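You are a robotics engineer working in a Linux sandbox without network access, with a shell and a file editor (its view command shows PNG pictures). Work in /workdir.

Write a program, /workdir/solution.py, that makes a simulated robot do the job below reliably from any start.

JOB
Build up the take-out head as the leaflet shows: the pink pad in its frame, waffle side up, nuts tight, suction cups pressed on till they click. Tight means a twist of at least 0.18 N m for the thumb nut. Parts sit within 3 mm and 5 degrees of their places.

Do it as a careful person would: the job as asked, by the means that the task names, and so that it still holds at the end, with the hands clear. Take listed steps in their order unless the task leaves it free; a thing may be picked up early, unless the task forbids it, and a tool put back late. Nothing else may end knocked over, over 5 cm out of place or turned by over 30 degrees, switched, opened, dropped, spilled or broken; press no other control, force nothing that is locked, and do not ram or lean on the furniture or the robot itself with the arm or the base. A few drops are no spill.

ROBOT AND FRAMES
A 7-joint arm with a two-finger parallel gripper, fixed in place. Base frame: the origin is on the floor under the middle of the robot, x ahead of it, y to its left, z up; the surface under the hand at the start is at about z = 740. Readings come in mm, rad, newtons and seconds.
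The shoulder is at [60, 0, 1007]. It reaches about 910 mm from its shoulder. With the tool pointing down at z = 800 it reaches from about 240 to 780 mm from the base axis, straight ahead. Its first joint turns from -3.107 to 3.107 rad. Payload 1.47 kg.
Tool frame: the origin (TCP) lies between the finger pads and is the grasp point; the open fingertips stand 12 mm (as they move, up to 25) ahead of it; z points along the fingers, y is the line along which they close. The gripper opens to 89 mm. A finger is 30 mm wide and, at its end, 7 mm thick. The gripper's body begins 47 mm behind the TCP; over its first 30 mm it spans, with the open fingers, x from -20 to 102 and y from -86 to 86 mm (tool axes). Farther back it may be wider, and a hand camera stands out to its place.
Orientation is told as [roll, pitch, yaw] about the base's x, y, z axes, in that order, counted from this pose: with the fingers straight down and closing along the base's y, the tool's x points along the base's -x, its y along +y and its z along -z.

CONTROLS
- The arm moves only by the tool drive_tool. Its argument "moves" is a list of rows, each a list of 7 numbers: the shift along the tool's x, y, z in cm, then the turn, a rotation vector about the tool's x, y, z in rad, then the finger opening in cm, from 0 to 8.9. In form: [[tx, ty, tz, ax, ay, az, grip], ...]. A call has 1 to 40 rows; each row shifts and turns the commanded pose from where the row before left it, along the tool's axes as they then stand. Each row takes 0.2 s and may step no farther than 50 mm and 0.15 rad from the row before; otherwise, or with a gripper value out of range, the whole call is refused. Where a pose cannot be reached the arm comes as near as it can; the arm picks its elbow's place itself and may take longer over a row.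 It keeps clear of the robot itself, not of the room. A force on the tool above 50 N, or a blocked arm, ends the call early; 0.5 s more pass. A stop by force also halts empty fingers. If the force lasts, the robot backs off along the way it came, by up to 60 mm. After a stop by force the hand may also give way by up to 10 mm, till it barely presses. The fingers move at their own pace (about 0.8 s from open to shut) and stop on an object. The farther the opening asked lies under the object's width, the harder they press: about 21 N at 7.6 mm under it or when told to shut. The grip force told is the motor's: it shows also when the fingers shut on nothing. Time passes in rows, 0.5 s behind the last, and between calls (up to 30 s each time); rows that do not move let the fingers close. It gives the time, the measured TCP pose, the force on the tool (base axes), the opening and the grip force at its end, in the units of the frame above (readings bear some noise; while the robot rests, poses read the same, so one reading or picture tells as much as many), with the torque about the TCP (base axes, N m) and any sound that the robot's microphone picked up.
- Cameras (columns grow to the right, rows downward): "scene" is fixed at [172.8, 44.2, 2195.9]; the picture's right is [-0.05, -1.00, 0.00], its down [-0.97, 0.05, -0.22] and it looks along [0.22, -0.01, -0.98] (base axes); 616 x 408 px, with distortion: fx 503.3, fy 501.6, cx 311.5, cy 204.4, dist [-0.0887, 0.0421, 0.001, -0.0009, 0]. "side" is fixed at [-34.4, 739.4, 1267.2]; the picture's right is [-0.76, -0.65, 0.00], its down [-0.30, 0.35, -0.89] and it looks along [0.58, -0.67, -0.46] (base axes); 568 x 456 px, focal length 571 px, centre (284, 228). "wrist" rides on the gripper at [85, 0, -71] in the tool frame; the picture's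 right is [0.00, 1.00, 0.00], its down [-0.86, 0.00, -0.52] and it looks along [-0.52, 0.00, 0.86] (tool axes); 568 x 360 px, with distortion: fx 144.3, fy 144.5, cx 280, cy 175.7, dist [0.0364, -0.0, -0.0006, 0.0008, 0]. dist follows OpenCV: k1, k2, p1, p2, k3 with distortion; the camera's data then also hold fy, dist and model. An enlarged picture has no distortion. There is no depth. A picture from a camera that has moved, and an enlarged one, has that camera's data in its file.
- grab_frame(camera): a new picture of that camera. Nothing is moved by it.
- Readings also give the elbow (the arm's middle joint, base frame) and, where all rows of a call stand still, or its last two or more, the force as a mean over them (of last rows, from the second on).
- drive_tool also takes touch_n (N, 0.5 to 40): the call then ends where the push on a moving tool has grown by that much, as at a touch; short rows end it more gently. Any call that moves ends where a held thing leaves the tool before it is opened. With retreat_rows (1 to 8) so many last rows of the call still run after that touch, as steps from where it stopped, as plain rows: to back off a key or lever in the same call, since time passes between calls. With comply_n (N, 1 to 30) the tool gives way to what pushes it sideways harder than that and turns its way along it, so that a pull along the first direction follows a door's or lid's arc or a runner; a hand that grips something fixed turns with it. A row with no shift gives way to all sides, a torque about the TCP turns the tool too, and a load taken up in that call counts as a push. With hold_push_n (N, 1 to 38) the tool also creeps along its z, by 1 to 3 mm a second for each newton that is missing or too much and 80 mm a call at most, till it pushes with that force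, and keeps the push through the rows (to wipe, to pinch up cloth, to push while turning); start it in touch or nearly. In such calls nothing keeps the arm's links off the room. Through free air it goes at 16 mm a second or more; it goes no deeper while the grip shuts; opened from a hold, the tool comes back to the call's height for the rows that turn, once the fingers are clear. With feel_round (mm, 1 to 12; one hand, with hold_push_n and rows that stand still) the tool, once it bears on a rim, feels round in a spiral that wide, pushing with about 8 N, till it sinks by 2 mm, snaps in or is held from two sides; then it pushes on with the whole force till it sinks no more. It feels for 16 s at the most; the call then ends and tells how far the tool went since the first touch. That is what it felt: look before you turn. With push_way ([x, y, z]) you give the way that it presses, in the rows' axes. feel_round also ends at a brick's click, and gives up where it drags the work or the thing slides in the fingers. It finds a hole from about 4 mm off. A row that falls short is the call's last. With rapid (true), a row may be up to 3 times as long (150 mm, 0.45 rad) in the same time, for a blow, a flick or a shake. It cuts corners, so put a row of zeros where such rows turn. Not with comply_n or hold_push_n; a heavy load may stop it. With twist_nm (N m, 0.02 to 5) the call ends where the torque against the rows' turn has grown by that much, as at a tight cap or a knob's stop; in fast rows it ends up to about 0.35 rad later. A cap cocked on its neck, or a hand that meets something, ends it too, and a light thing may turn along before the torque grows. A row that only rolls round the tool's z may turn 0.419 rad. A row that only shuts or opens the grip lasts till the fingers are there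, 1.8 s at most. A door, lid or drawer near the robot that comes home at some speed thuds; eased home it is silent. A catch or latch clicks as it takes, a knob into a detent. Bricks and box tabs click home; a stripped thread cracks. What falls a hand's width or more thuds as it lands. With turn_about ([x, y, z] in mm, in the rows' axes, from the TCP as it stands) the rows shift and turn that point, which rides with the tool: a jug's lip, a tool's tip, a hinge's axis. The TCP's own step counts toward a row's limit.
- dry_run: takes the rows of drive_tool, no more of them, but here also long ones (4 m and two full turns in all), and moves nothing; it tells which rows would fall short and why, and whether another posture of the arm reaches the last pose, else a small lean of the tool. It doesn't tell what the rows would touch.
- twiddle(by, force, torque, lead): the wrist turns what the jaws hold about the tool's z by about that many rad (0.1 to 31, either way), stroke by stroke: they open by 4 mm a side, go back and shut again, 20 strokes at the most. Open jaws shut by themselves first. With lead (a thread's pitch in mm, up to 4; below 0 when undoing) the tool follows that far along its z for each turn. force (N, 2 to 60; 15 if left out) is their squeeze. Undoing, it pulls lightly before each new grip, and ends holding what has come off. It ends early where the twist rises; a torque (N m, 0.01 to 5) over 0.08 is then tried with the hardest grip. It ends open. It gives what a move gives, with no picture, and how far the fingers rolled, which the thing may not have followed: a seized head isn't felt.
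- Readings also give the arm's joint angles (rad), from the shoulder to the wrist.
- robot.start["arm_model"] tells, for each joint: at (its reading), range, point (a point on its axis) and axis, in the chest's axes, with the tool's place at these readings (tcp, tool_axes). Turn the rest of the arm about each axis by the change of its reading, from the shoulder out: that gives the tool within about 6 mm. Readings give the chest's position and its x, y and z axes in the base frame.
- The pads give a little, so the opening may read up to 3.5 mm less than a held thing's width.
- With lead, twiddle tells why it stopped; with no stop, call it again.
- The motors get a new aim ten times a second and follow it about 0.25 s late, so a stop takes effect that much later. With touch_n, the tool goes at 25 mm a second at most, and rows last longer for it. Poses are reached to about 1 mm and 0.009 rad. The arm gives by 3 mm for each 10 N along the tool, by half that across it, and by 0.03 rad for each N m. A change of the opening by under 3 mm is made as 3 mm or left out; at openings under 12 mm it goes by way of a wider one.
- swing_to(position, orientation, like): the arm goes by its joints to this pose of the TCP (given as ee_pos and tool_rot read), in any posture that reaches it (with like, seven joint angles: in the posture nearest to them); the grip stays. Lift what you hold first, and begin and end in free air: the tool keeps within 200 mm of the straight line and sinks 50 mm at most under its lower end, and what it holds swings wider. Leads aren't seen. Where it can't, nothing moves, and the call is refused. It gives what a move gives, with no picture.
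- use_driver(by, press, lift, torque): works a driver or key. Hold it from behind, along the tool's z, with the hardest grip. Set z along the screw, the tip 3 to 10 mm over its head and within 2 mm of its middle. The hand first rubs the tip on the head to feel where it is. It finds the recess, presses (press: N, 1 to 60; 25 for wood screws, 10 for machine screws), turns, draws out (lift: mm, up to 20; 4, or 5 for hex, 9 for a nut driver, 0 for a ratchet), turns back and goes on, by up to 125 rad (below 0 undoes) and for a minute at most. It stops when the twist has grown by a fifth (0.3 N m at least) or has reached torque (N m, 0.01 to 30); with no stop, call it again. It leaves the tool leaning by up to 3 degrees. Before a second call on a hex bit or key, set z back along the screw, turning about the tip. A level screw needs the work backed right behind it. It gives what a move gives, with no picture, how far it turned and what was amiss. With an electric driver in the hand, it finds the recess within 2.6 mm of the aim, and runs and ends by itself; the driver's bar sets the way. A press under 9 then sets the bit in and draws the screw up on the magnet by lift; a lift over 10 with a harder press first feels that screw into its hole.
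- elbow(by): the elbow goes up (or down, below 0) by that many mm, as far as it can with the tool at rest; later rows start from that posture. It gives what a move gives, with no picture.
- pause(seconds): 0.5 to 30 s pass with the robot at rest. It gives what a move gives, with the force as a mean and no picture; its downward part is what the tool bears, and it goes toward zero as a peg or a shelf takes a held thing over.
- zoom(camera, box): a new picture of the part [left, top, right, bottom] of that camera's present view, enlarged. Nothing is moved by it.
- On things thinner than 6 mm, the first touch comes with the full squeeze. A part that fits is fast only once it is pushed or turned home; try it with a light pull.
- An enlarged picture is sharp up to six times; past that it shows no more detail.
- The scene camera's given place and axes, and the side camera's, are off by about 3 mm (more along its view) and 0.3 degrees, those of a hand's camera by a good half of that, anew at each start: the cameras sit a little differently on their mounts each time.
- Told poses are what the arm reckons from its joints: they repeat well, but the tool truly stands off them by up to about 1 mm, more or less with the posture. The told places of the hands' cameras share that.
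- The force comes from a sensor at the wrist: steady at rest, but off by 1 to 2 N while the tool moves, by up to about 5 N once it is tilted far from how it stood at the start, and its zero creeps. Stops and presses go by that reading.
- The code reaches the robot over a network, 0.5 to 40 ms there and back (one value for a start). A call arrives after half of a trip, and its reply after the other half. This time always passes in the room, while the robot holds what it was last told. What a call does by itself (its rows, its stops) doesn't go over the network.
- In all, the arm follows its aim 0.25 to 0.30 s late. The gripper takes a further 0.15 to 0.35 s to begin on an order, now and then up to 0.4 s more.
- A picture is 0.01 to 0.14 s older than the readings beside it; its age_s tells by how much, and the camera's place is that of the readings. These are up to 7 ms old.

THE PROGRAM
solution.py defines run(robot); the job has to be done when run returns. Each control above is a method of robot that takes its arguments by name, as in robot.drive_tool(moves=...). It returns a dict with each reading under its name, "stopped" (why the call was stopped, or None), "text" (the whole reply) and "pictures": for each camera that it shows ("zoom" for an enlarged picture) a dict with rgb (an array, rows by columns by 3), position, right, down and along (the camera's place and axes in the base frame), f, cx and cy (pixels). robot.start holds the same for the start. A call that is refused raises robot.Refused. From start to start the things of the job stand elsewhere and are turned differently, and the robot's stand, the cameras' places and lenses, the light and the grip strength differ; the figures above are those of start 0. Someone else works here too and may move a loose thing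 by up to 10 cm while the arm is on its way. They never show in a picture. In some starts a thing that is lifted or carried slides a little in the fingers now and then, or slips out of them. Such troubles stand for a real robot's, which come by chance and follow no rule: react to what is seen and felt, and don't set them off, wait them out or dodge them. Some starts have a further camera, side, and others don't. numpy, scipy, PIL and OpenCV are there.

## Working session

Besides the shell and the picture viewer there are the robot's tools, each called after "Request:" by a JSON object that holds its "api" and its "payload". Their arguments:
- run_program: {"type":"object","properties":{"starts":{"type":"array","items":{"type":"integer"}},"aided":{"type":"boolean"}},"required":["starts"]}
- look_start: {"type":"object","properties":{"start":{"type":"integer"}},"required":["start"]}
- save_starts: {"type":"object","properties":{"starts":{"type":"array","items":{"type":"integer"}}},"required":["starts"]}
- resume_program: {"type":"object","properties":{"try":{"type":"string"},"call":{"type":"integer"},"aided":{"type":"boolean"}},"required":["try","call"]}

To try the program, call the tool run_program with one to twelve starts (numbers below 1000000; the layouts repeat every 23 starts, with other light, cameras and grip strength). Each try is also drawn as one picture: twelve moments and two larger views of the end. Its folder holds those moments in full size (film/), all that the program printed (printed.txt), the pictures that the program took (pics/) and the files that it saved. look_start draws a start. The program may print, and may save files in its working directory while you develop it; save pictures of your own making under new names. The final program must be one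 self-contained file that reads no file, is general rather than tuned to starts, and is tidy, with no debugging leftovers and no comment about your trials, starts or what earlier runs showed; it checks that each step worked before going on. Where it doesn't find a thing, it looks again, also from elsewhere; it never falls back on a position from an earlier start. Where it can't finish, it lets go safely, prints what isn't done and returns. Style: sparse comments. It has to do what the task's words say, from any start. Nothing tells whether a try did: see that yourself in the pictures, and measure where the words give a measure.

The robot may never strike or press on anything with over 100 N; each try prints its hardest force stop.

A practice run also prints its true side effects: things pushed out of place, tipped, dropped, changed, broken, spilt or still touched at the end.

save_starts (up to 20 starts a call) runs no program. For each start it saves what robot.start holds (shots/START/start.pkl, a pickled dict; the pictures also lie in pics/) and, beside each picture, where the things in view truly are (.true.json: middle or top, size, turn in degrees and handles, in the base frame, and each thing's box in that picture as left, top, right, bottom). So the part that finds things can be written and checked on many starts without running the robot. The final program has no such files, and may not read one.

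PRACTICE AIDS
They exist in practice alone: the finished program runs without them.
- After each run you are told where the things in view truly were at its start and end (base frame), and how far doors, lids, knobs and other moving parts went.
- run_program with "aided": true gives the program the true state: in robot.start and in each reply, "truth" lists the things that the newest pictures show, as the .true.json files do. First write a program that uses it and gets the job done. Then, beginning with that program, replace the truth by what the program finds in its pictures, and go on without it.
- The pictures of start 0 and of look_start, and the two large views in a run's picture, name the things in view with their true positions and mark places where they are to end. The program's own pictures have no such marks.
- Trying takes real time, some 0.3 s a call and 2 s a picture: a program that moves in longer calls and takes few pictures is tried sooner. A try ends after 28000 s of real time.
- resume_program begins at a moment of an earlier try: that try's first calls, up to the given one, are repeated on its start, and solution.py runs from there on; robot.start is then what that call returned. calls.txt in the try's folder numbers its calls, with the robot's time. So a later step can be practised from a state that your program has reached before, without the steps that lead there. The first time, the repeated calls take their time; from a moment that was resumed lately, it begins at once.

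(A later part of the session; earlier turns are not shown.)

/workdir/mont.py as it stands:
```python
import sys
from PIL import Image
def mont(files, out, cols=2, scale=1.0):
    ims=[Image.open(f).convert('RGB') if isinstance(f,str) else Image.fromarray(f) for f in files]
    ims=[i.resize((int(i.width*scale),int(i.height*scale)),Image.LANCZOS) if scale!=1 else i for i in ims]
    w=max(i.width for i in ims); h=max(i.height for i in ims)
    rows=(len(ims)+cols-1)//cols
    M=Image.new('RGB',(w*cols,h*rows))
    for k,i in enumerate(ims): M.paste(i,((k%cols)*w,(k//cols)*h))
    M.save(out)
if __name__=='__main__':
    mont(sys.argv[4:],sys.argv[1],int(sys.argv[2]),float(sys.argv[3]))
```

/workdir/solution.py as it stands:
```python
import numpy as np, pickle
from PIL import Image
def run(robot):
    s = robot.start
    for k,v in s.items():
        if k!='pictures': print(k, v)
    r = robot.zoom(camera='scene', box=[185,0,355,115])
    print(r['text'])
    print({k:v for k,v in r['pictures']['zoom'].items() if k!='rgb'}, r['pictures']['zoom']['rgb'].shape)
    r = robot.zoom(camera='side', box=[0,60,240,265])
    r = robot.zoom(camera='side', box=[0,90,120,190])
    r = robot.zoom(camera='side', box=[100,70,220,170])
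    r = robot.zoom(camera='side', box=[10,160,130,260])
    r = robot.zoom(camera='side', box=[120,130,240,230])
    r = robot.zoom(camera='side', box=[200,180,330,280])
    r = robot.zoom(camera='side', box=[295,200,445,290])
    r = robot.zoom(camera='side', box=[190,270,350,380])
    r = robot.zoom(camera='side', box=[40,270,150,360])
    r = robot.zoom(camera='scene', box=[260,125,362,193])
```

View /workdir/tmp/a.png

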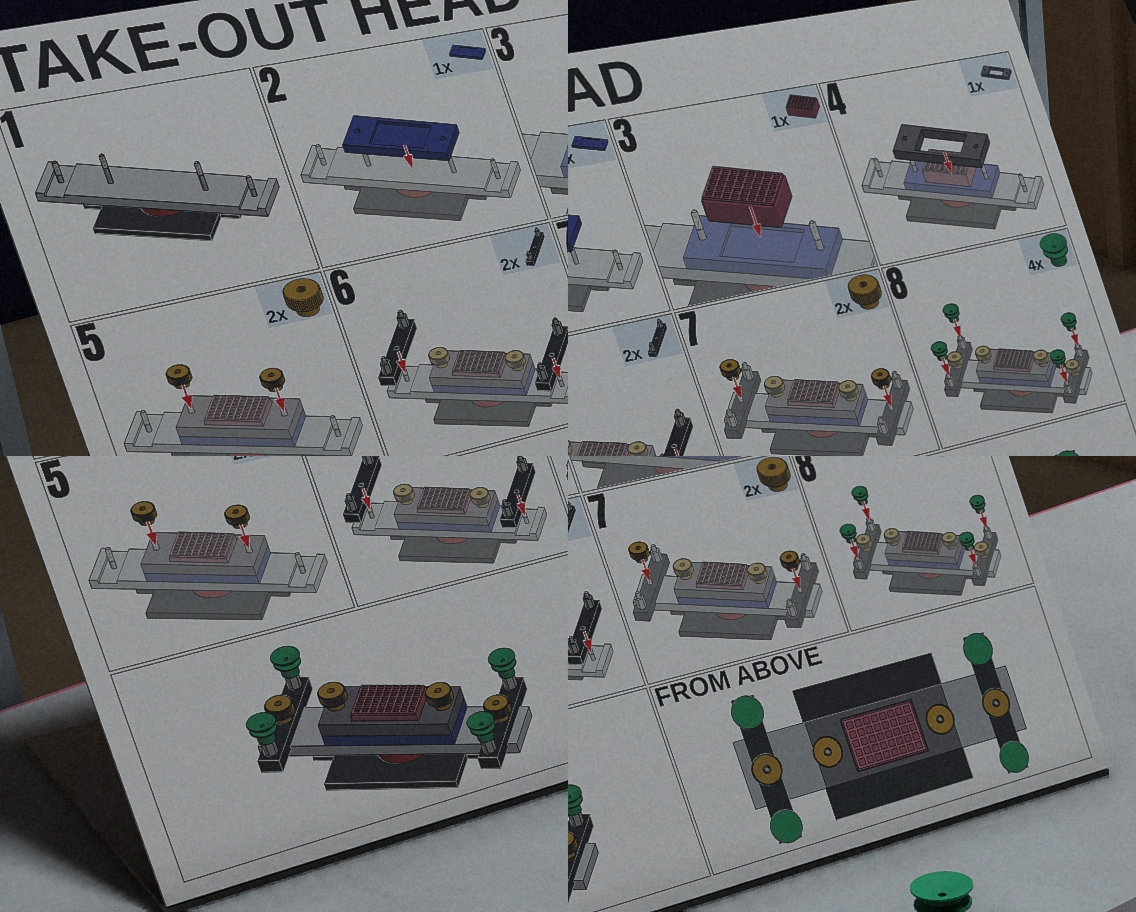

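View /workdir/tmp/b.png

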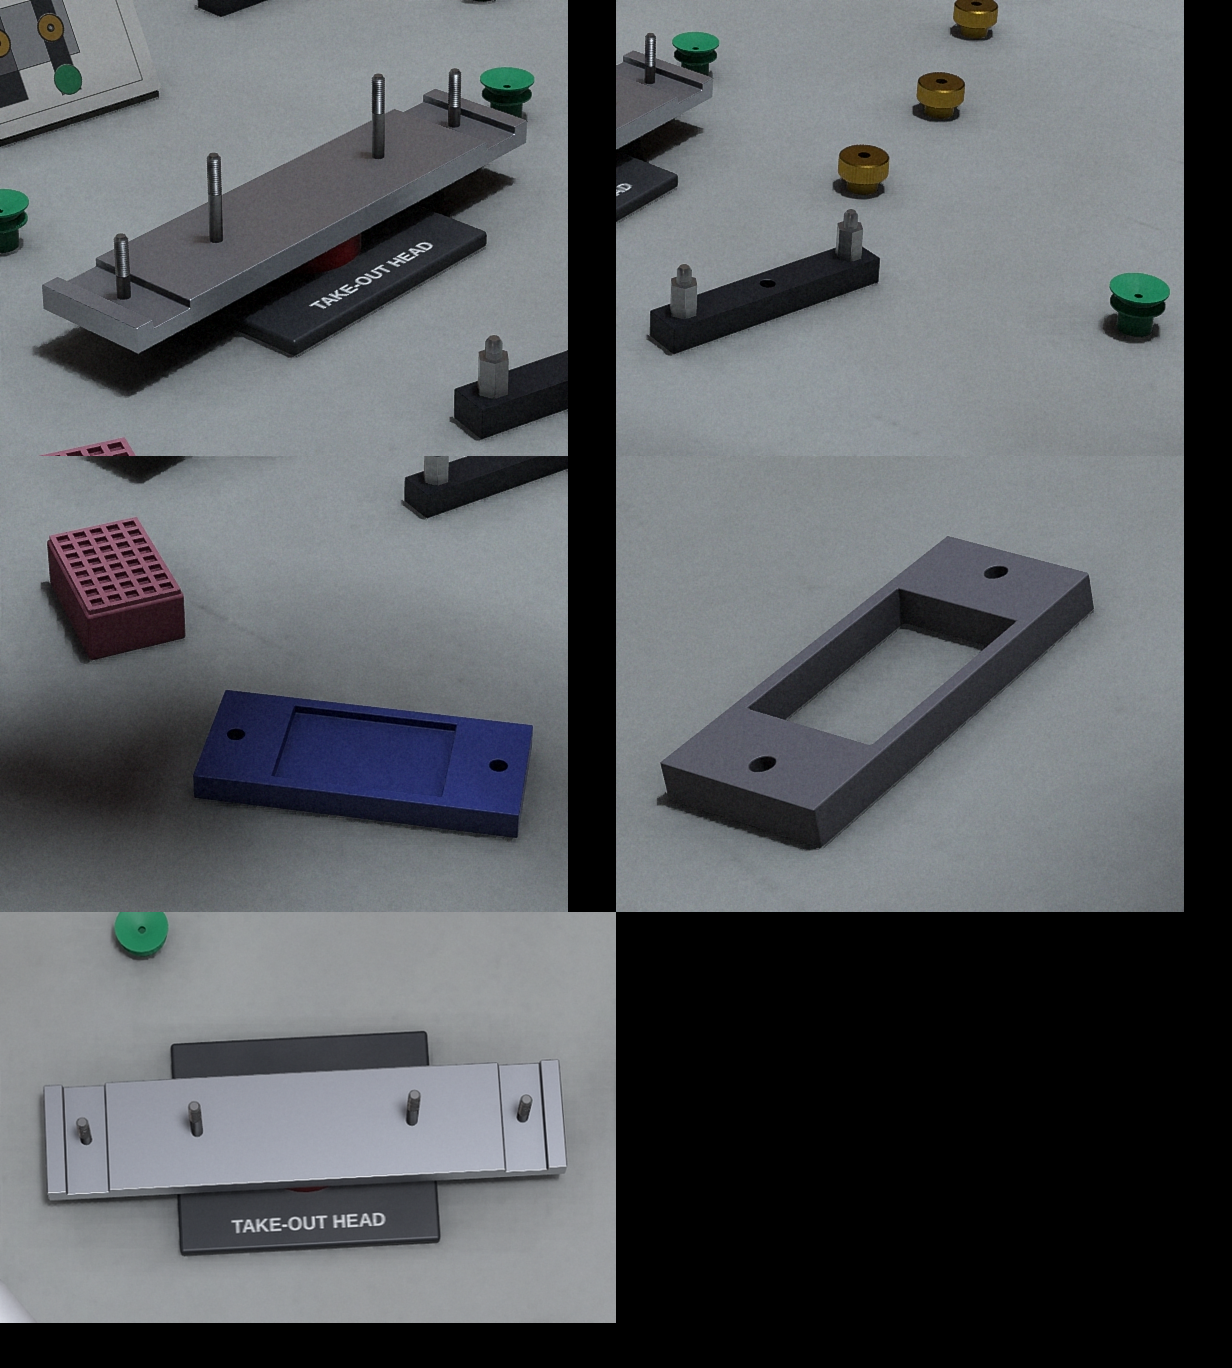

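```bash
cd /workdir; python3 mont.py tmp/a.png 3 1 shots/{0,1,2,3,4,5,6,7,8,9,10,11}/pics/000_scene.png; python3 - <<'EOF'
import pickle, json
for s in range(12):
    d=pickle.load(open(f'shots/{s}/start.pkl','rb'))
    print(s, d['ee_pos'], d['tool_rot'], d['joint angles'], d['chest position'], list(d['pictures']), d['finger_gap'])
    T={}
    for c in d['pictures']:
        for t in json.load(open(f'shots/{s}/pics/000_{c}.true.json'))['things']:
            T[(t['name'],tuple(t['centre']))]=t
    print('   ', '; '.join(f"{t['name'].split()[-1]} {[int(v) for v in t['centre']]} {int(t['yaw'])} t{t['tilt']} {t['size'] if s==0 else ''}" for t in T.values()))
    print('   ', {t['name']:t['size'] for t in T.values()})
    for c in ('scene','wrist'):
        p=d['pictures'][c]; print('   ',c,{k:v for k,v in p.items() if k in('position','f','cx','cy','dist')}, p['rgb'].shape)
EOF
```

```text
0 [410.2, 234.3, 1078.2] [-0.003, 0.0, 0.0] [0.827, -0.197, -0.211, 1.929, -0.044, 1.408, -2.513] [0.2, -0.2, 1007.2] ['scene', 'wrist', 'side'] 88.7
    plate [369, 247, 746] 30 t0 [128.0, 56.0, 12.0]; pad [527, 234, 753] -27 t0 [66.0, 44.0, 26.0]; frame [651, 389, 747] 108 t0 [128.0, 56.0, 14.0]; arm [459, 24, 759] 163 t0 [20.0, 120.0, 38.0]; arm [843, -218, 759] 175 t0 [20.0, 120.0, 38.0]; nut [552, -314, 749] 105 t0 [26.0, 26.0, 19.0]; cup [732, 96, 751] 1 t0 [27.0, 27.0, 22.0]; nut [493, -106, 749] -20 t0 [26.0, 26.0, 19.0]; cup [642, -158, 751] -175 t0 [27.0, 27.0, 22.0]; nut [510, -208, 749] 112 t0 [26.0, 26.0, 19.0]; cup [320, -74, 751] -172 t0 [27.0, 27.0, 22.0]; nut [571, -401, 749] 73 t0 [26.0, 26.0, 19.0]; cup [749, -274, 751] 73 t0 [27.0, 27.0, 22.0]
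    {'backing plate': [128.0, 56.0, 12.0], 'pink waffle pad': [66.0, 44.0, 26.0], 'pad frame': [128.0, 56.0, 14.0], 'cup arm': [20.0, 120.0, 38.0], 'thumb nut': [26.0, 26.0, 19.0], 'suction cup': [27.0, 27.0, 22.0]}
    scene {'position': array([ 172.8,   44.2, 2195.9]), 'f': 503.3, 'cx': 311.5, 'cy': 204.4, 'dist': array([-0.0887,  0.0421,  0.001 , -0.0009,  0.    ])} (408, 616, 3)
    wrist {'position': array([ 325.9,  235.8, 1148.2]), 'f': 144.3, 'cx': 280.0, 'cy': 175.7, 'dist': array([ 0.0364, -0.    , -0.0006,  0.0008,  0.    ])} (360, 568, 3)
1 [413.6, 112.2, 1042.8] [-0.002, -0.002, -0.003] [1.548, -0.724, -0.908, 2.152, -0.552, 1.499, -2.311] [0.1, 0.0, 1007.1] ['scene', 'wrist', 'side'] 88.8
    plate [424, 230, 746] 35 t0 ; pad [592, 339, 753] -179 t0 ; frame [690, 207, 747] -130 t0 ; arm [441, -62, 759] 69 t0 ; arm [499, 79, 759] 171 t0 ; nut [595, -121, 749] -9 t0 ; cup [755, 88, 751] -17 t0 ; nut [482, -342, 749] 74 t0 ; cup [608, -403, 751] -38 t0 ; nut [609, -187, 749] 69 t0 ; cup [479, -155, 751] -36 t0 ; nut [733, -364, 749] 164 t0 ; cup [742, -126, 751] -114 t0 
    {'backing plate': [128.0, 56.0, 12.0], 'pink waffle pad': [66.0, 44.0, 26.0], 'pad frame': [128.0, 56.0, 14.0], 'cup arm': [20.0, 120.0, 38.0], 'thumb nut': [26.0, 26.0, 19.0], 'suction cup': [27.0, 27.0, 22.0]}
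    scene {'position': array([ 329.9, -343.3, 1779.4]), 'f': 420.1, 'cx': 311.5, 'cy': 204.4, 'dist': array([-0.0887,  0.0421,  0.001 , -0.0009,  0.    ])} (408, 616, 3)
    wrist {'position': array([ 327.8,  111.6, 1112.8]), 'f': 144.3, 'cx': 280.0, 'cy': 175.7, 'dist': array([ 0.0364, -0.    , -0.0006,  0.0008,  0.    ])} (360, 568, 3)
2 [255.3, 258.0, 1019.3] [0.0, 0.002, -0.002] [0.922, -0.531, 0.002, 2.381, 0.002, 1.292, -2.218] [0.1, 0.2, 1007.1] ['scene', 'wrist', 'side'] 88.9
    plate [455, 171, 746] -161 t0 ; pad [495, 274, 753] -8 t0 ; frame [645, 595, 747] 75 t0 ; arm [701, 76, 759] -15 t0 ; arm [513, -49, 759] 0 t0 ; nut [638, -200, 749] 99 t0 ; cup [778, 97, 751] -110 t0 ; nut [668, -102, 749] -29 t0 ; cup [751, -36, 751] 98 t0 ; nut [545, 77, 749] 86 t0 ; cup [697, -207, 751] -62 t0 ; nut [422, 76, 749] -150 t0 ; cup [761, 162, 751] -155 t0 
    {'backing plate': [128.0, 56.0, 12.0], 'pink waffle pad': [66.0, 44.0, 26.0], 'pad frame': [128.0, 56.0, 14.0], 'cup arm': [20.0, 120.0, 38.0], 'thumb nut': [26.0, 26.0, 19.0], 'suction cup': [27.0, 27.0, 22.0]}
    scene {'position': array([ 257.4,  338.9, 1846.7]), 'f': 503.3, 'cx': 311.5, 'cy': 204.4, 'dist': array([-0.0887,  0.0421,  0.001 , -0.0009,  0.    ])} (408, 616, 3)
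    wrist {'position': array([ 170.5,  256.8, 1089.3]), 'f': 144.3, 'cx': 280.0, 'cy': 175.7, 'dist': array([ 0.0364, -0.    , -0.0006,  0.0008,  0.    ])} (360, 568, 3)
3 [390.1, 29.7, 1046.5] [0.007, 0.0, -0.002] [1.279, -0.866, -0.803, 2.243, -0.576, 1.576, -2.459] [-0.1, 0.1, 1006.9] ['scene', 'wrist', 'side'] 88.7
    plate [446, 336, 746] -161 t0 ; pad [732, 294, 753] 149 t0 ; frame [651, 429, 747] -38 t0 ; arm [734, 83, 759] -99 t0 ; arm [352, -89, 759] -47 t0 ; nut [439, 97, 749] -42 t0 ; cup [564, 32, 751] -123 t0 ; nut [545, 130, 749] -15 t0 ; cup [562, -123, 751] -11 t0 ; nut [500, 235, 749] 3 t0 ; cup [708, -111, 751] -34 t0 ; nut [530, -184, 749] 19 t0 ; cup [722, -5, 751] -164 t0 
    {'backing plate': [128.0, 56.0, 12.0], 'pink waffle pad': [66.0, 44.0, 26.0], 'pad frame': [128.0, 56.0, 14.0], 'cup arm': [20.0, 120.0, 38.0], 'thumb nut': [26.0, 26.0, 19.0], 'suction cup': [27.0, 27.0, 22.0]}
    scene {'position': array([ 412. ,   53.3, 1771.8]), 'f': 452.9, 'cx': 311.5, 'cy': 204.4, 'dist': array([-0.0887,  0.0421,  0.001 , -0.0009,  0.    ])} (408, 616, 3)
    wrist {'position': array([ 303.9,   29.9, 1116.8]), 'f': 144.3, 'cx': 280.0, 'cy': 175.7, 'dist': array([ 0.0364, -0.    , -0.0006,  0.0008,  0.    ])} (360, 568, 3)
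4 [453.8, -105.8, 1075.4] [-0.002, -0.002, 0.004] [-0.731, -0.267, 0.405, 1.983, 0.105, 1.403, 2.782] [0.0, 0.1, 1007.2] ['scene', 'wrist', 'side'] 88.9
    plate [401, 457, 746] -27 t0 ; pad [749, 298, 753] -110 t0 ; frame [604, 584, 747] 78 t0 ; arm [510, 186, 759] -116 t0 ; arm [554, 108, 759] 95 t0 ; nut [579, 20, 749] -172 t0 ; cup [656, -69, 751] -120 t0 ; nut [527, -46, 749] -132 t0 ; cup [510, 53, 751] 31 t0 ; nut [675, 170, 749] -152 t0 ; cup [388, 219, 751] -1 t0 ; nut [610, -217, 749] 27 t0 ; cup [664, -123, 751] -19 t0 
    {'backing plate': [128.0, 56.0, 12.0], 'pink waffle pad': [66.0, 44.0, 26.0], 'pad frame': [128.0, 56.0, 14.0], 'cup arm': [20.0, 120.0, 38.0], 'thumb nut': [26.0, 26.0, 19.0], 'suction cup': [27.0, 27.0, 22.0]}
    scene {'position': array([ 329.5,  174.8, 1866.8]), 'f': 417.2, 'cx': 311.5, 'cy': 204.4, 'dist': array([-0.0887,  0.0421,  0.001 , -0.0009,  0.    ])} (408, 616, 3)
    wrist {'position': array([ 367.5, -106.2, 1145.5]), 'f': 144.3, 'cx': 280.0, 'cy': 175.7, 'dist': array([ 0.0364, -0.    , -0.0006,  0.0008,  0.    ])} (360, 568, 3)
5 [321.2, 157.8, 1110.5] [-0.004, 0.0, 0.0] [1.002, -0.607, -0.305, 2.142, -0.175, 1.587, -2.396] [-0.2, -0.1, 1007.1] ['scene', 'wrist', 'side'] 88.8
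    plate [445, 442, 746] 73 t0 ; pad [592, 539, 753] 165 t0 ; frame [435, 606, 747] -137 t0 ; arm [488, 279, 759] -141 t0 ; arm [834, 34, 759] -34 t0 ; nut [546, 3, 749] -81 t0 ; cup [773, -58, 751] -38 t0 ; nut [726, 64, 749] 88 t0 ; cup [609, 174, 751] -125 t0 ; nut [479, 113, 749] -62 t0 ; cup [499, -141, 751] 12 t0 ; nut [548, -163, 749] -174 t0 ; cup [646, 109, 751] 90 t0 
    {'backing plate': [128.0, 56.0, 12.0], 'pink waffle pad': [66.0, 44.0, 26.0], 'pad frame': [128.0, 56.0, 14.0], 'cup arm': [20.0, 120.0, 38.0], 'thumb nut': [26.0, 26.0, 19.0], 'suction cup': [27.0, 27.0, 22.0]}
    scene {'position': array([ 367.9,  114.3, 1851.8]), 'f': 420.3, 'cx': 311.5, 'cy': 204.4, 'dist': array([-0.0887,  0.0421,  0.001 , -0.0009,  0.    ])} (408, 616, 3)
    wrist {'position': array([ 236.4,  156.8, 1180.6]), 'f': 144.3, 'cx': 280.0, 'cy': 175.7, 'dist': array([ 0.0364, -0.    , -0.0006,  0.0008,  0.    ])} (360, 568, 3)
6 [435.4, 63.1, 1006.3] [-0.002, 0.002, -0.002] [1.492, -0.766, -1.012, 2.21, -0.635, 1.438, -2.407] [0.1, 0.1, 1007.0] ['scene', 'wrist', 'side'] 88.8
    plate [462, 198, 746] 67 t0 ; pad [687, 316, 753] -46 t0 ; frame [480, 453, 747] -84 t0 ; arm [550, -106, 759] 76 t0 ; arm [601, -232, 759] -169 t0 ; nut [742, 58, 749] 71 t0 ; cup [721, -57, 751] 65 t0 ; nut [387, -232, 749] 15 t0 ; cup [577, 23, 751] -151 t0 ; nut [662, 33, 749] 157 t0 ; cup [721, -134, 751] 102 t0 ; nut [467, -235, 749] 104 t0 ; cup [674, -239, 751] 12 t0 
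    {'backing plate': [128.0, 56.0, 12.0], 'pink waffle pad': [66.0, 44.0, 26.0], 'pad frame': [128.0, 56.0, 14.0], 'cup arm': [20.0, 120.0, 38.0], 'thumb nut': [26.0, 26.0, 19.0], 'suction cup': [27.0, 27.0, 22.0]}
    scene {'position': array([ 235.8,  -11.1, 2148.3]), 'f': 503.3, 'cx': 311.5, 'cy': 204.4, 'dist': array([-0.0887,  0.0421,  0.001 , -0.0009,  0.    ])} (408, 616, 3)
    wrist {'position': array([ 351.7,   64. , 1076.4]), 'f': 144.3, 'cx': 280.0, 'cy': 175.7, 'dist': array([ 0.0364, -0.    , -0.0006,  0.0008,  0.    ])} (360, 568, 3)
7 [410.1, -151.0, 1104.3] [0.0, 0.0, 0.0] [-0.632, -0.326, 0.182, 1.97, 0.058, 1.492, 2.677] [0.1, 0.1, 1007.1] ['scene', 'wrist', 'side'] 88.8
    plate [594, 333, 746] -100 t0 ; pad [494, 307, 753] -105 t0 ; frame [815, 377, 747] 10 t0 ; arm [549, -40, 759] -95 t0 ; arm [490, -205, 759] -93 t0 ; nut [500, 180, 749] -107 t0 ; cup [579, -312, 751] -58 t0 ; nut [538, 22, 749] -113 t0 ; cup [491, -132, 751] 13 t0 ; nut [434, 14, 749] 146 t0 ; cup [767, -140, 751] 14 t0 ; nut [571, -122, 749] -19 t0 ; cup [763, -261, 751] 77 t0 
    {'backing plate': [128.0, 56.0, 12.0], 'pink waffle pad': [66.0, 44.0, 26.0], 'pad frame': [128.0, 56.0, 14.0], 'cup arm': [20.0, 120.0, 38.0], 'thumb nut': [26.0, 26.0, 19.0], 'suction cup': [27.0, 27.0, 22.0]}
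    scene {'position': array([ 263.3,  185.6, 1827.2]), 'f': 449.3, 'cx': 311.5, 'cy': 204.4, 'dist': array([-0.0887,  0.0421,  0.001 , -0.0009,  0.    ])} (408, 616, 3)
    wrist {'position': array([ 325.7, -151.9, 1174.9]), 'f': 144.3, 'cx': 280.0, 'cy': 175.7, 'dist': array([ 0.0364, -0.    , -0.0006,  0.0008,  0.    ])} (360, 568, 3)
8 [444.6, -289.6, 1086.1] [-0.002, -0.002, -0.002] [-0.616, 0.01, -0.03, 1.688, 0.0, 1.442, 2.498] [0.1, 0.1, 1006.8] ['scene', 'wrist', 'side'] 88.9
    plate [732, 271, 746] -72 t0 ; pad [507, 362, 753] 176 t0 ; frame [606, 534, 747] -105 t0 ; arm [607, -275, 759] -58 t0 ; arm [424, 265, 759] -2 t0 ; nut [428, -246, 749] 158 t0 ; cup [652, 32, 751] -149 t0 ; nut [772, -52, 749] 39 t0 ; cup [530, -139, 751] 67 t0 ; nut [557, 87, 749] 70 t0 ; cup [525, -55, 751] 25 t0 ; nut [691, -139, 749] -140 t0 ; cup [653, -78, 751] 150 t0 
    {'backing plate': [128.0, 56.0, 12.0], 'pink waffle pad': [66.0, 44.0, 26.0], 'pad frame': [128.0, 56.0, 14.0], 'cup arm': [20.0, 120.0, 38.0], 'thumb nut': [26.0, 26.0, 19.0], 'suction cup': [27.0, 27.0, 22.0]}
    scene {'position': array([ 251.5,  304.9, 1822.8]), 'f': 418.7, 'cx': 311.5, 'cy': 204.4, 'dist': array([-0.0887,  0.0421,  0.001 , -0.0009,  0.    ])} (408, 616, 3)
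    wrist {'position': array([ 360.6, -290.4, 1156. ]), 'f': 144.3, 'cx': 280.0, 'cy': 175.7, 'dist': array([ 0.0364, -0.    , -0.0006,  0.0008,  0.    ])} (360, 568, 3)
9 [443.9, -181.9, 1032.1] [0.0, 0.0, 0.0] [-0.798, -0.192, 0.326, 2.049, 0.065, 1.276, 2.646] [0.1, -0.0, 1007.0] ['scene', 'wrist', 'side'] 88.8
    plate [494, 436, 746] 134 t0 ; pad [632, 393, 753] 75 t0 ; frame [783, 438, 747] 39 t0 ; arm [582, -156, 759] 93 t0 ; arm [776, -183, 759] -171 t0 ; nut [743, 27, 749] 118 t0 ; cup [750, 277, 751] 7 t0 ; nut [689, -127, 749] -148 t0 ; cup [745, 132, 751] 29 t0 ; nut [423, -154, 749] -62 t0 ; cup [470, -239, 751] 81 t0 ; nut [439, -44, 749] 14 t0 ; cup [568, 95, 751] -160 t0 
    {'backing plate': [128.0, 56.0, 12.0], 'pink waffle pad': [66.0, 44.0, 26.0], 'pad frame': [128.0, 56.0, 14.0], 'cup arm': [20.0, 120.0, 38.0], 'thumb nut': [26.0, 26.0, 19.0], 'suction cup': [27.0, 27.0, 22.0]}
    scene {'position': array([ 266.6,  254.5, 1834.2]), 'f': 350.4, 'cx': 311.5, 'cy': 204.4, 'dist': array([-0.0887,  0.0421,  0.001 , -0.0009,  0.    ])} (408, 616, 3)
    wrist {'position': array([ 358.6, -182.6, 1102.4]), 'f': 144.3, 'cx': 280.0, 'cy': 175.7, 'dist': array([ 0.0364, -0.    , -0.0006,  0.0008,  0.    ])} (360, 568, 3)
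10 [526.6, -87.3, 1016.6] [0.0, 0.0, 0.0] [-1.979, -0.806, 1.335, 1.852, 0.78, 1.541, 2.372] [0.0, 0.0, 1007.0] ['scene', 'wrist', 'side'] 88.7
    plate [561, 110, 746] -76 t0 ; pad [405, 52, 753] -76 t0 ; frame [688, 199, 747] -178 t0 ; arm [674, -255, 759] -98 t0 ; arm [790, -451, 759] 54 t0 ; nut [382, -209, 749] 125 t0 ; cup [759, -5, 751] -114 t0 ; nut [702, -340, 749] 108 t0 ; cup [556, -175, 751] -77 t0 ; nut [412, -432, 749] 132 t0 ; cup [584, -419, 751] -12 t0 ; nut [439, -150, 749] 14 t0 ; cup [488, -313, 751] -13 t0 
    {'backing plate': [128.0, 56.0, 12.0], 'pink waffle pad': [66.0, 44.0, 26.0], 'pad frame': [128.0, 56.0, 14.0], 'cup arm': [20.0, 120.0, 38.0], 'thumb nut': [26.0, 26.0, 19.0], 'suction cup': [27.0, 27.0, 22.0]}
    scene {'position': array([ 172.7,  -48.4, 2213.5]), 'f': 503.3, 'cx': 311.5, 'cy': 204.4, 'dist': array([-0.0887,  0.0421,  0.001 , -0.0009,  0.    ])} (408, 616, 3)
    wrist {'position': array([ 442.1,  -88.3, 1086.8]), 'f': 144.3, 'cx': 280.0, 'cy': 175.7, 'dist': array([ 0.0364, -0.    , -0.0006,  0.0008,  0.    ])} (360, 568, 3)
11 [411.3, 153.7, 1047.0] [0.0, 0.0, 0.002] [1.232, -0.435, -0.674, 2.131, -0.272, 1.367, -2.48] [-0.0, -0.0, 1007.0] ['scene', 'wrist', 'side'] 88.9
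    plate [724, 263, 746] -78 t0 ; pad [533, 363, 753] 164 t0 ; frame [639, 495, 747] -128 t0 ; arm [454, -253, 759] -152 t0 ; arm [514, 246, 759] 46 t0 ; nut [659, 98, 749] -111 t0 ; cup [584, -47, 751] 12 t0 ; nut [568, -282, 749] 179 t0 ; cup [491, 150, 751] -106 t0 ; nut [716, -96, 749] 125 t0 ; cup [609, 23, 751] -100 t0 ; nut [473, 103, 749] 105 t0 ; cup [418, -72, 751] 72 t0 
    {'backing plate': [128.0, 56.0, 12.0], 'pink waffle pad': [66.0, 44.0, 26.0], 'pad frame': [128.0, 56.0, 14.0], 'cup arm': [20.0, 120.0, 38.0], 'thumb nut': [26.0, 26.0, 19.0], 'suction cup': [27.0, 27.0, 22.0]}
    scene {'position': array([ 341.9, -161.8, 1833.7]), 'f': 310.0, 'cx': 311.5, 'cy': 204.4, 'dist': array([-0.0887,  0.0421,  0.001 , -0.0009,  0.    ])} (408, 616, 3)
    wrist {'position': array([ 326.8,  152.8, 1117.3]), 'f': 144.3, 'cx': 280.0, 'cy': 175.7, 'dist': array([ 0.0364, -0.    , -0.0006,  0.0008,  0.    ])} (360, 568, 3)
```

View /workdir/tmp/a.png

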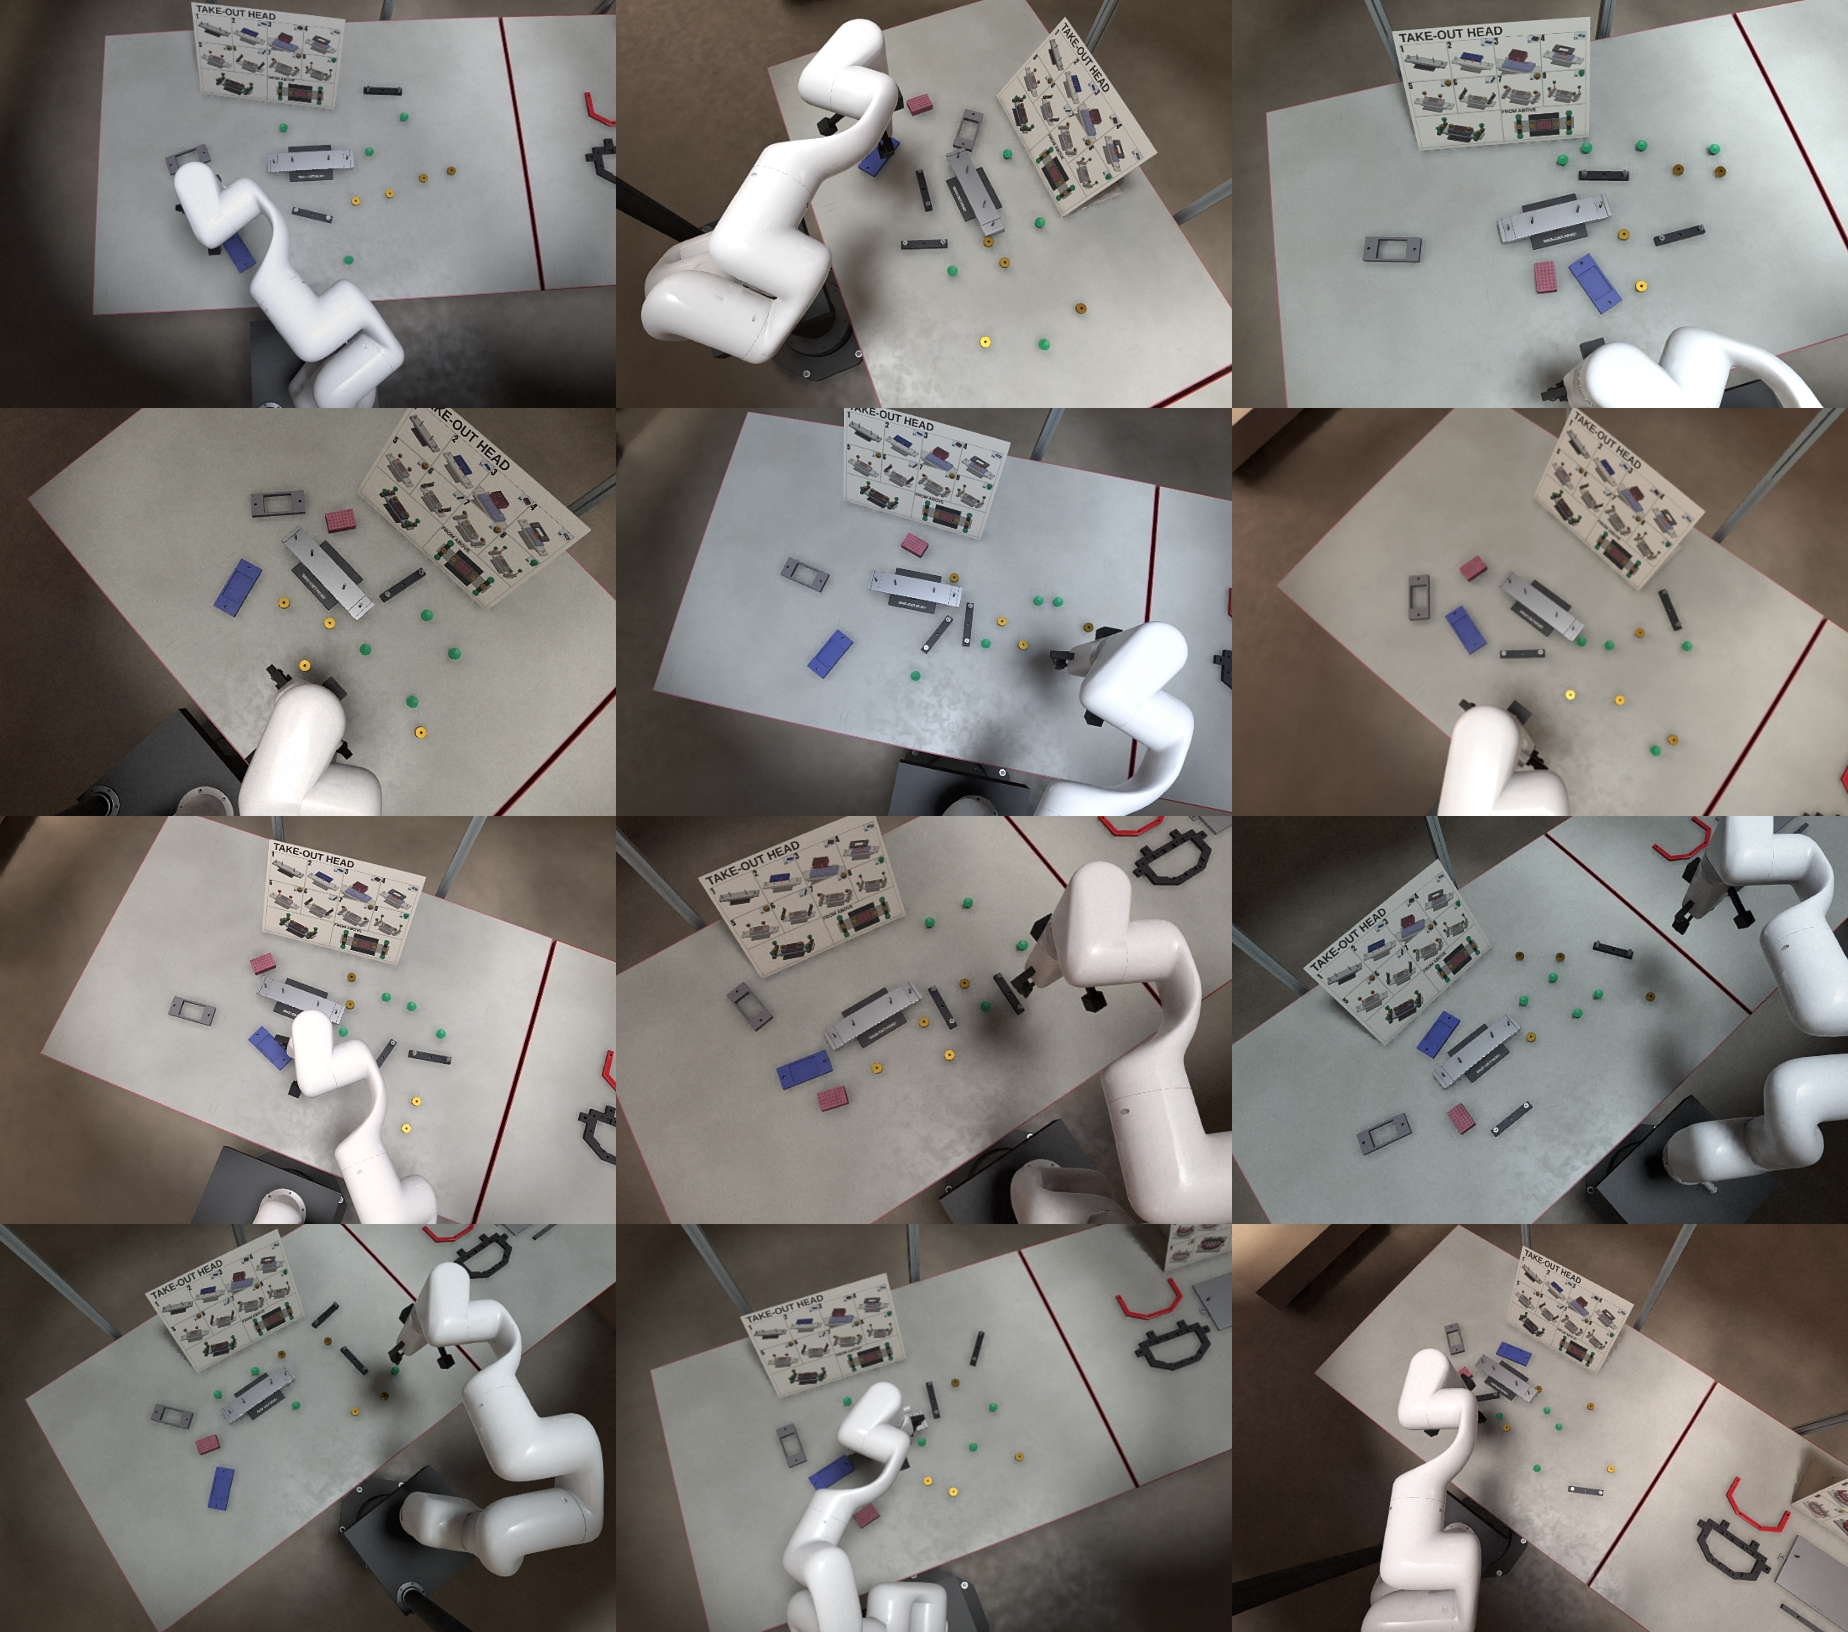

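```bash
cd /workdir
cat > explib.py <<'EOF'
import numpy as np, pickle, time
from scipy.spatial.transform import Rotation as Rot
R0=np.diag([-1.,1,-1])
def RR(rpy): return Rot.from_euler('xyz',rpy).as_matrix()@R0
class H:
    def __init__(s,robot):
        s.r=robot; s.last=robot.start; s.p=np.array(s.last['ee_pos']); s.R=RR(s.last['tool_rot']); s.g=88.9; s.log=[]
    def rows(s,p,R,g,step=40,astep=.14):
        d=np.array(p)-s.p; w=Rot.from_matrix(s.R.T@R).as_rotvec()
        n=int(max(1,np.ceil(np.linalg.norm(d)/step),np.ceil(np.linalg.norm(w)/astep)))
        out=[];Rc=s.R
        for i in range(n):
            out.append([*(Rc.T@d/n/10),*(w/n),g/10]); Rc=Rc@Rot.from_rotvec(w/n).as_matrix()
        s.p=np.array(p,float); s.R=R
        return out
    def go(s,p,rpy=None,g=None,still=0,step=40,**k):
        if g is not None: s.g=g
        R=s.R if rpy is None else RR(rpy)
        rows=s.rows(p,R,s.g,step)+[[0]*6+[s.g/10]]*still
        while rows:
            t=time.time()
            s.last=r=s.r.drive_tool(moves=[list(map(float,x)) for x in rows[:40]],**k); rows=rows[40:]
        s.show(r,f'go {np.round(p,1)} {rpy} g{s.g}')
        if r['stopped']: s.sync()
        return r
    def show(s,r,tag=''):
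        s.last=r
        print(tag,'->',r['time'],r['ee_pos'],r['tool_rot'],'F',r['contact_force'],'M',r['moment'],r['finger_gap'],r['gripper_force'],r['stopped'],list(r.get('pictures',{})))
    def sync(s): s.p=np.array(s.last['ee_pos']); s.R=RR(s.last['tool_rot'])
    def cam(s):
        R=RR(s.last['tool_rot']); p=np.array(s.last['ee_pos'])
        return p+R@[85,0,-71], R@np.array([[0,1,0],[-.857,0,-.515],[-.515,0,.857]]).T
    def zoom(s,P,k,tag=''):
        c,C=s.cam(); v=C.T@(np.array(P)-c); x=v[:2]/v[2]; x=x*(1+.0364*x@x)
        u=x*144.3+[280,175.7]; w,h=568/k/2,360/k/2
        u=np.clip(u,[w,h],[568-w,360-h])
        r=s.r.zoom(camera='wrist',box=[float(u[0]-w),float(u[1]-h),float(u[0]+w),float(u[1]+h)])
        s.log.append((tag,{k:v for k,v in s.last.items() if k!='pictures'},r['pictures']['zoom']))
        return r
    def save(s): pickle.dump(s.log,open('log.pkl','wb'))
EOF
cat > exp.py <<'EOF'
def run(robot):
    h=H(robot)
    r=h.go([600,20,950],[0,0,0.0]); print(r['text']); print([k for k in r])
    r=h.go([600,20,880],still=3); print(r['text'])
    r=h.zoom([615,20,780],2.6,'base'); print(r['text'], {k:v for k,v in r['pictures']['zoom'].items() if k!='rgb'})
    print({k:v for k,v in h.last['pictures'].get('wrist',{}).items() if k!='rgb'})
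    h.show(robot.pause(seconds=1))
    for y in (-80,-30,70,120):
        h.go([615,y,850],still=2); h.zoom([615,y,790],5,'stud')
    for yaw in (.8,1.57,2.3,3.14):
        r=h.go([615,20,870],[0,0,yaw],still=2); print(r['joint angles']); h.zoom([615,20,780],2.4,'base')
    h.go([615,20,900],[0,0,1.57]); h.go([459,24,860],[0,0,0]);
    h.go([459,24,830],still=2); h.zoom([459,24,755],4,'arm')
    h.go([493,-106,820],still=2); h.zoom([493,-106,750],6,'nut')
    h.go([493,-106,790],still=2); h.zoom([493,-106,750],6,'nut')
    h.go([400,-100,820]);
    for g in (89,60,45,26,20,10,0):
        h.go([400,-100,785],g=g,still=5)
        r=h.go([400,-100,745],touch_n=3,step=3)
    print(r['text'])
    h.go([400,-100,785],g=89)
    h.go([320,-74,790],still=2); h.zoom([320,-74,750],6,'cup')
    h.save()
EOF
cat explib.py exp.py > solution.py
```

```text
(no output)
```

Request:
{"api": "run_program", "payload": {"starts": [0], "aided": true}}

```text
start 0: the program ran to its end; ended at 64 s after 56 calls; force stops 4, the hardest at 71 N; side effects: none; picture: runs/003_start0/film.png
truly, at the start (base frame, mm): backing plate middle [369.0, 247.0, 746.0], turned 30.0 degrees; pink waffle pad middle [527.0, 234.0, 753.0], turned -27.0 degrees; pad frame middle [651.0, 389.0, 747.0], turned 108.0 degrees; cup arm middle [459.0, 24.0, 759.0], turned 163.0 degrees; cup arm middle [843.0, -218.0, 759.0], turned 175.0 degrees; thumb nut middle [552.0, -314.0, 749.0], turned 105.0 degrees; suction cup middle [732.0, 96.0, 751.0], turned 1.0 degrees; thumb nut middle [493.0, -106.0, 749.0], turned -20.0 degrees; suction cup middle [642.0, -158.0, 751.0], turned -175.0 degrees; thumb nut middle [510.0, -208.0, 749.0], turned 112.0 degrees; suction cup middle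 [320.0, -74.0, 751.0], turned -172.0 degrees; thumb nut middle [571.0, -401.0, 749.0], turned 73.0 degrees; suction cup middle [749.0, -274.0, 751.0], turned 73.0 degrees
truly, at the end (base frame, mm): backing plate middle [369.0, 247.0, 746.0], turned 30.0 degrees; pink waffle pad middle [527.0, 234.0, 753.0], turned -27.0 degrees; pad frame middle [651.0, 389.0, 747.0], turned 108.0 degrees; cup arm middle [429.0, -7.0, 759.0], turned 149.0 degrees; cup arm middle [843.0, -218.0, 759.0], turned 175.0 degrees; thumb nut middle [552.0, -314.0, 749.0], turned 105.0 degrees; suction cup middle [732.0, 96.0, 751.0], turned 1.0 degrees; thumb nut middle [493.0, -106.0, 749.0], turned -20.0 degrees; suction cup middle [642.0, -158.0, 751.0], turned -175.0 degrees; thumb nut middle [510.0, -208.0, 749.0], turned 112.0 degrees; suction cup middle [320.0, -74.0, 751.0], turned -172.0 degrees; thumb nut middle [571.0, -401.0, 749.0], turned 73.0 degrees; suction cup middle [749.0, -274.0, 751.0], turned 73.0 degrees
 M [0.03, 0.01, 0.02] 25.6 0.1 stopped in row 2: the force on the tool changed by as much as was asked; the commanded pose now lies on the row's line, as far along as the tool got []
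go [ 400 -100  785] None g20 -> 48.6 [584.9, 169.5, 776.1] [-0.019, 0.115, -2.278] F [-0.2, 3.0, -0.3] M [0.02, -0.02, 0.01] 19.3 0.1 stopped in row 3: the force on the tool passed its limit at 50 N (the readings are from after the stop); the commanded pose is now the measured one []
go [ 400 -100  745] None g20 -> 51.5 [586.0, 169.6, 777.0] [-0.018, 0.113, -2.281] F [-0.2, 0.8, -0.1] M [0.03, -0.06, 0.0] 19.3 0.1 stopped in row 2: the force on the tool changed by as much as was asked; the commanded pose now lies on the row's line, as far along as the tool got []
go [ 400 -100  785] None g10 -> 54.8 [399.8, -101.1, 784.4] [-0.016, 0.11, -2.281] F [-0.6, -0.1, -0.3] M [0.02, -0.09, -0.02] 10.4 0.1 None []
go [ 400 -100  745] None g10 -> 57.0 [400.8, -100.6, 767.6] [-0.016, 0.11, -2.281] F [-0.6, 0.1, 0.2] M [0.02, -0.05, -0.01] 10.4 0.1 stopped in row 8: the force on the tool changed by as much as was asked; the commanded pose now lies on the row's line, as far along as the tool got []
go [ 400 -100  785] None g0 -> 58.7 [399.6, -100.4, 785.1] [-0.016, 0.11, -2.281] F [-0.3, 0.1, -0.4] M [0.0, -0.05, -0.01] 0.0 15.6 None []
go [ 400 -100  745] None g0 -> 61.0 [399.5, -99.4, 766.8] [-0.016, 0.11, -2.281] F [-0.8, 0.2, 0.3] M [0.01, -0.08, -0.01] 0.0 15.5 stopped in row 9: the force on the tool changed by as much as was asked; the commanded pose now lies on the row's line, as far along as the tool got []
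time: 61.0
ee_pos: [399.5, -99.4, 766.8]
tool_rot: [-0.016, 0.11, -2.281]
contact_force: [-0.8, 0.2, 0.3]
moment: [0.01, -0.08, -0.01]
finger_gap: 0.0
gripper_force: 15.5
joint angles: [-1.97, 1.625, 1.571, 2.56, -1.555, 1.515, -0.272]
elbow: [-6.0, -290.0, 991.0]
joints allow a turn about the tool's z of: [3.316, -2.618]
chest position: [0.2, -0.2, 1007.2]
chest axes: [[1.0, 0.0, 0.0], [0.0, 1.0, 0.0], [0.0, 0.0, 1.0]]
stops so far: 4, the hardest at 71 N
stopped in row 9: the force on the tool changed by as much as was asked; the commanded pose now lies on the row's line, as far along as the tool got
go [ 400 -100  785] None g89 -> 62.3 [400.0, -101.1, 784.8] [-0.018, 0.115, -2.281] F [0.0, -0.1, -0.2] M [0.03, 0.0, -0.01] 88.4 0.0 None []
go [320 -74 790] None g89 -> 63.9 [319.9, -74.4, 789.5] [-0.018, 0.115, -2.281] F [-0.3, -0.5, 0.3] M [0.07, -0.04, -0.01] 88.4 0.1 None []
```

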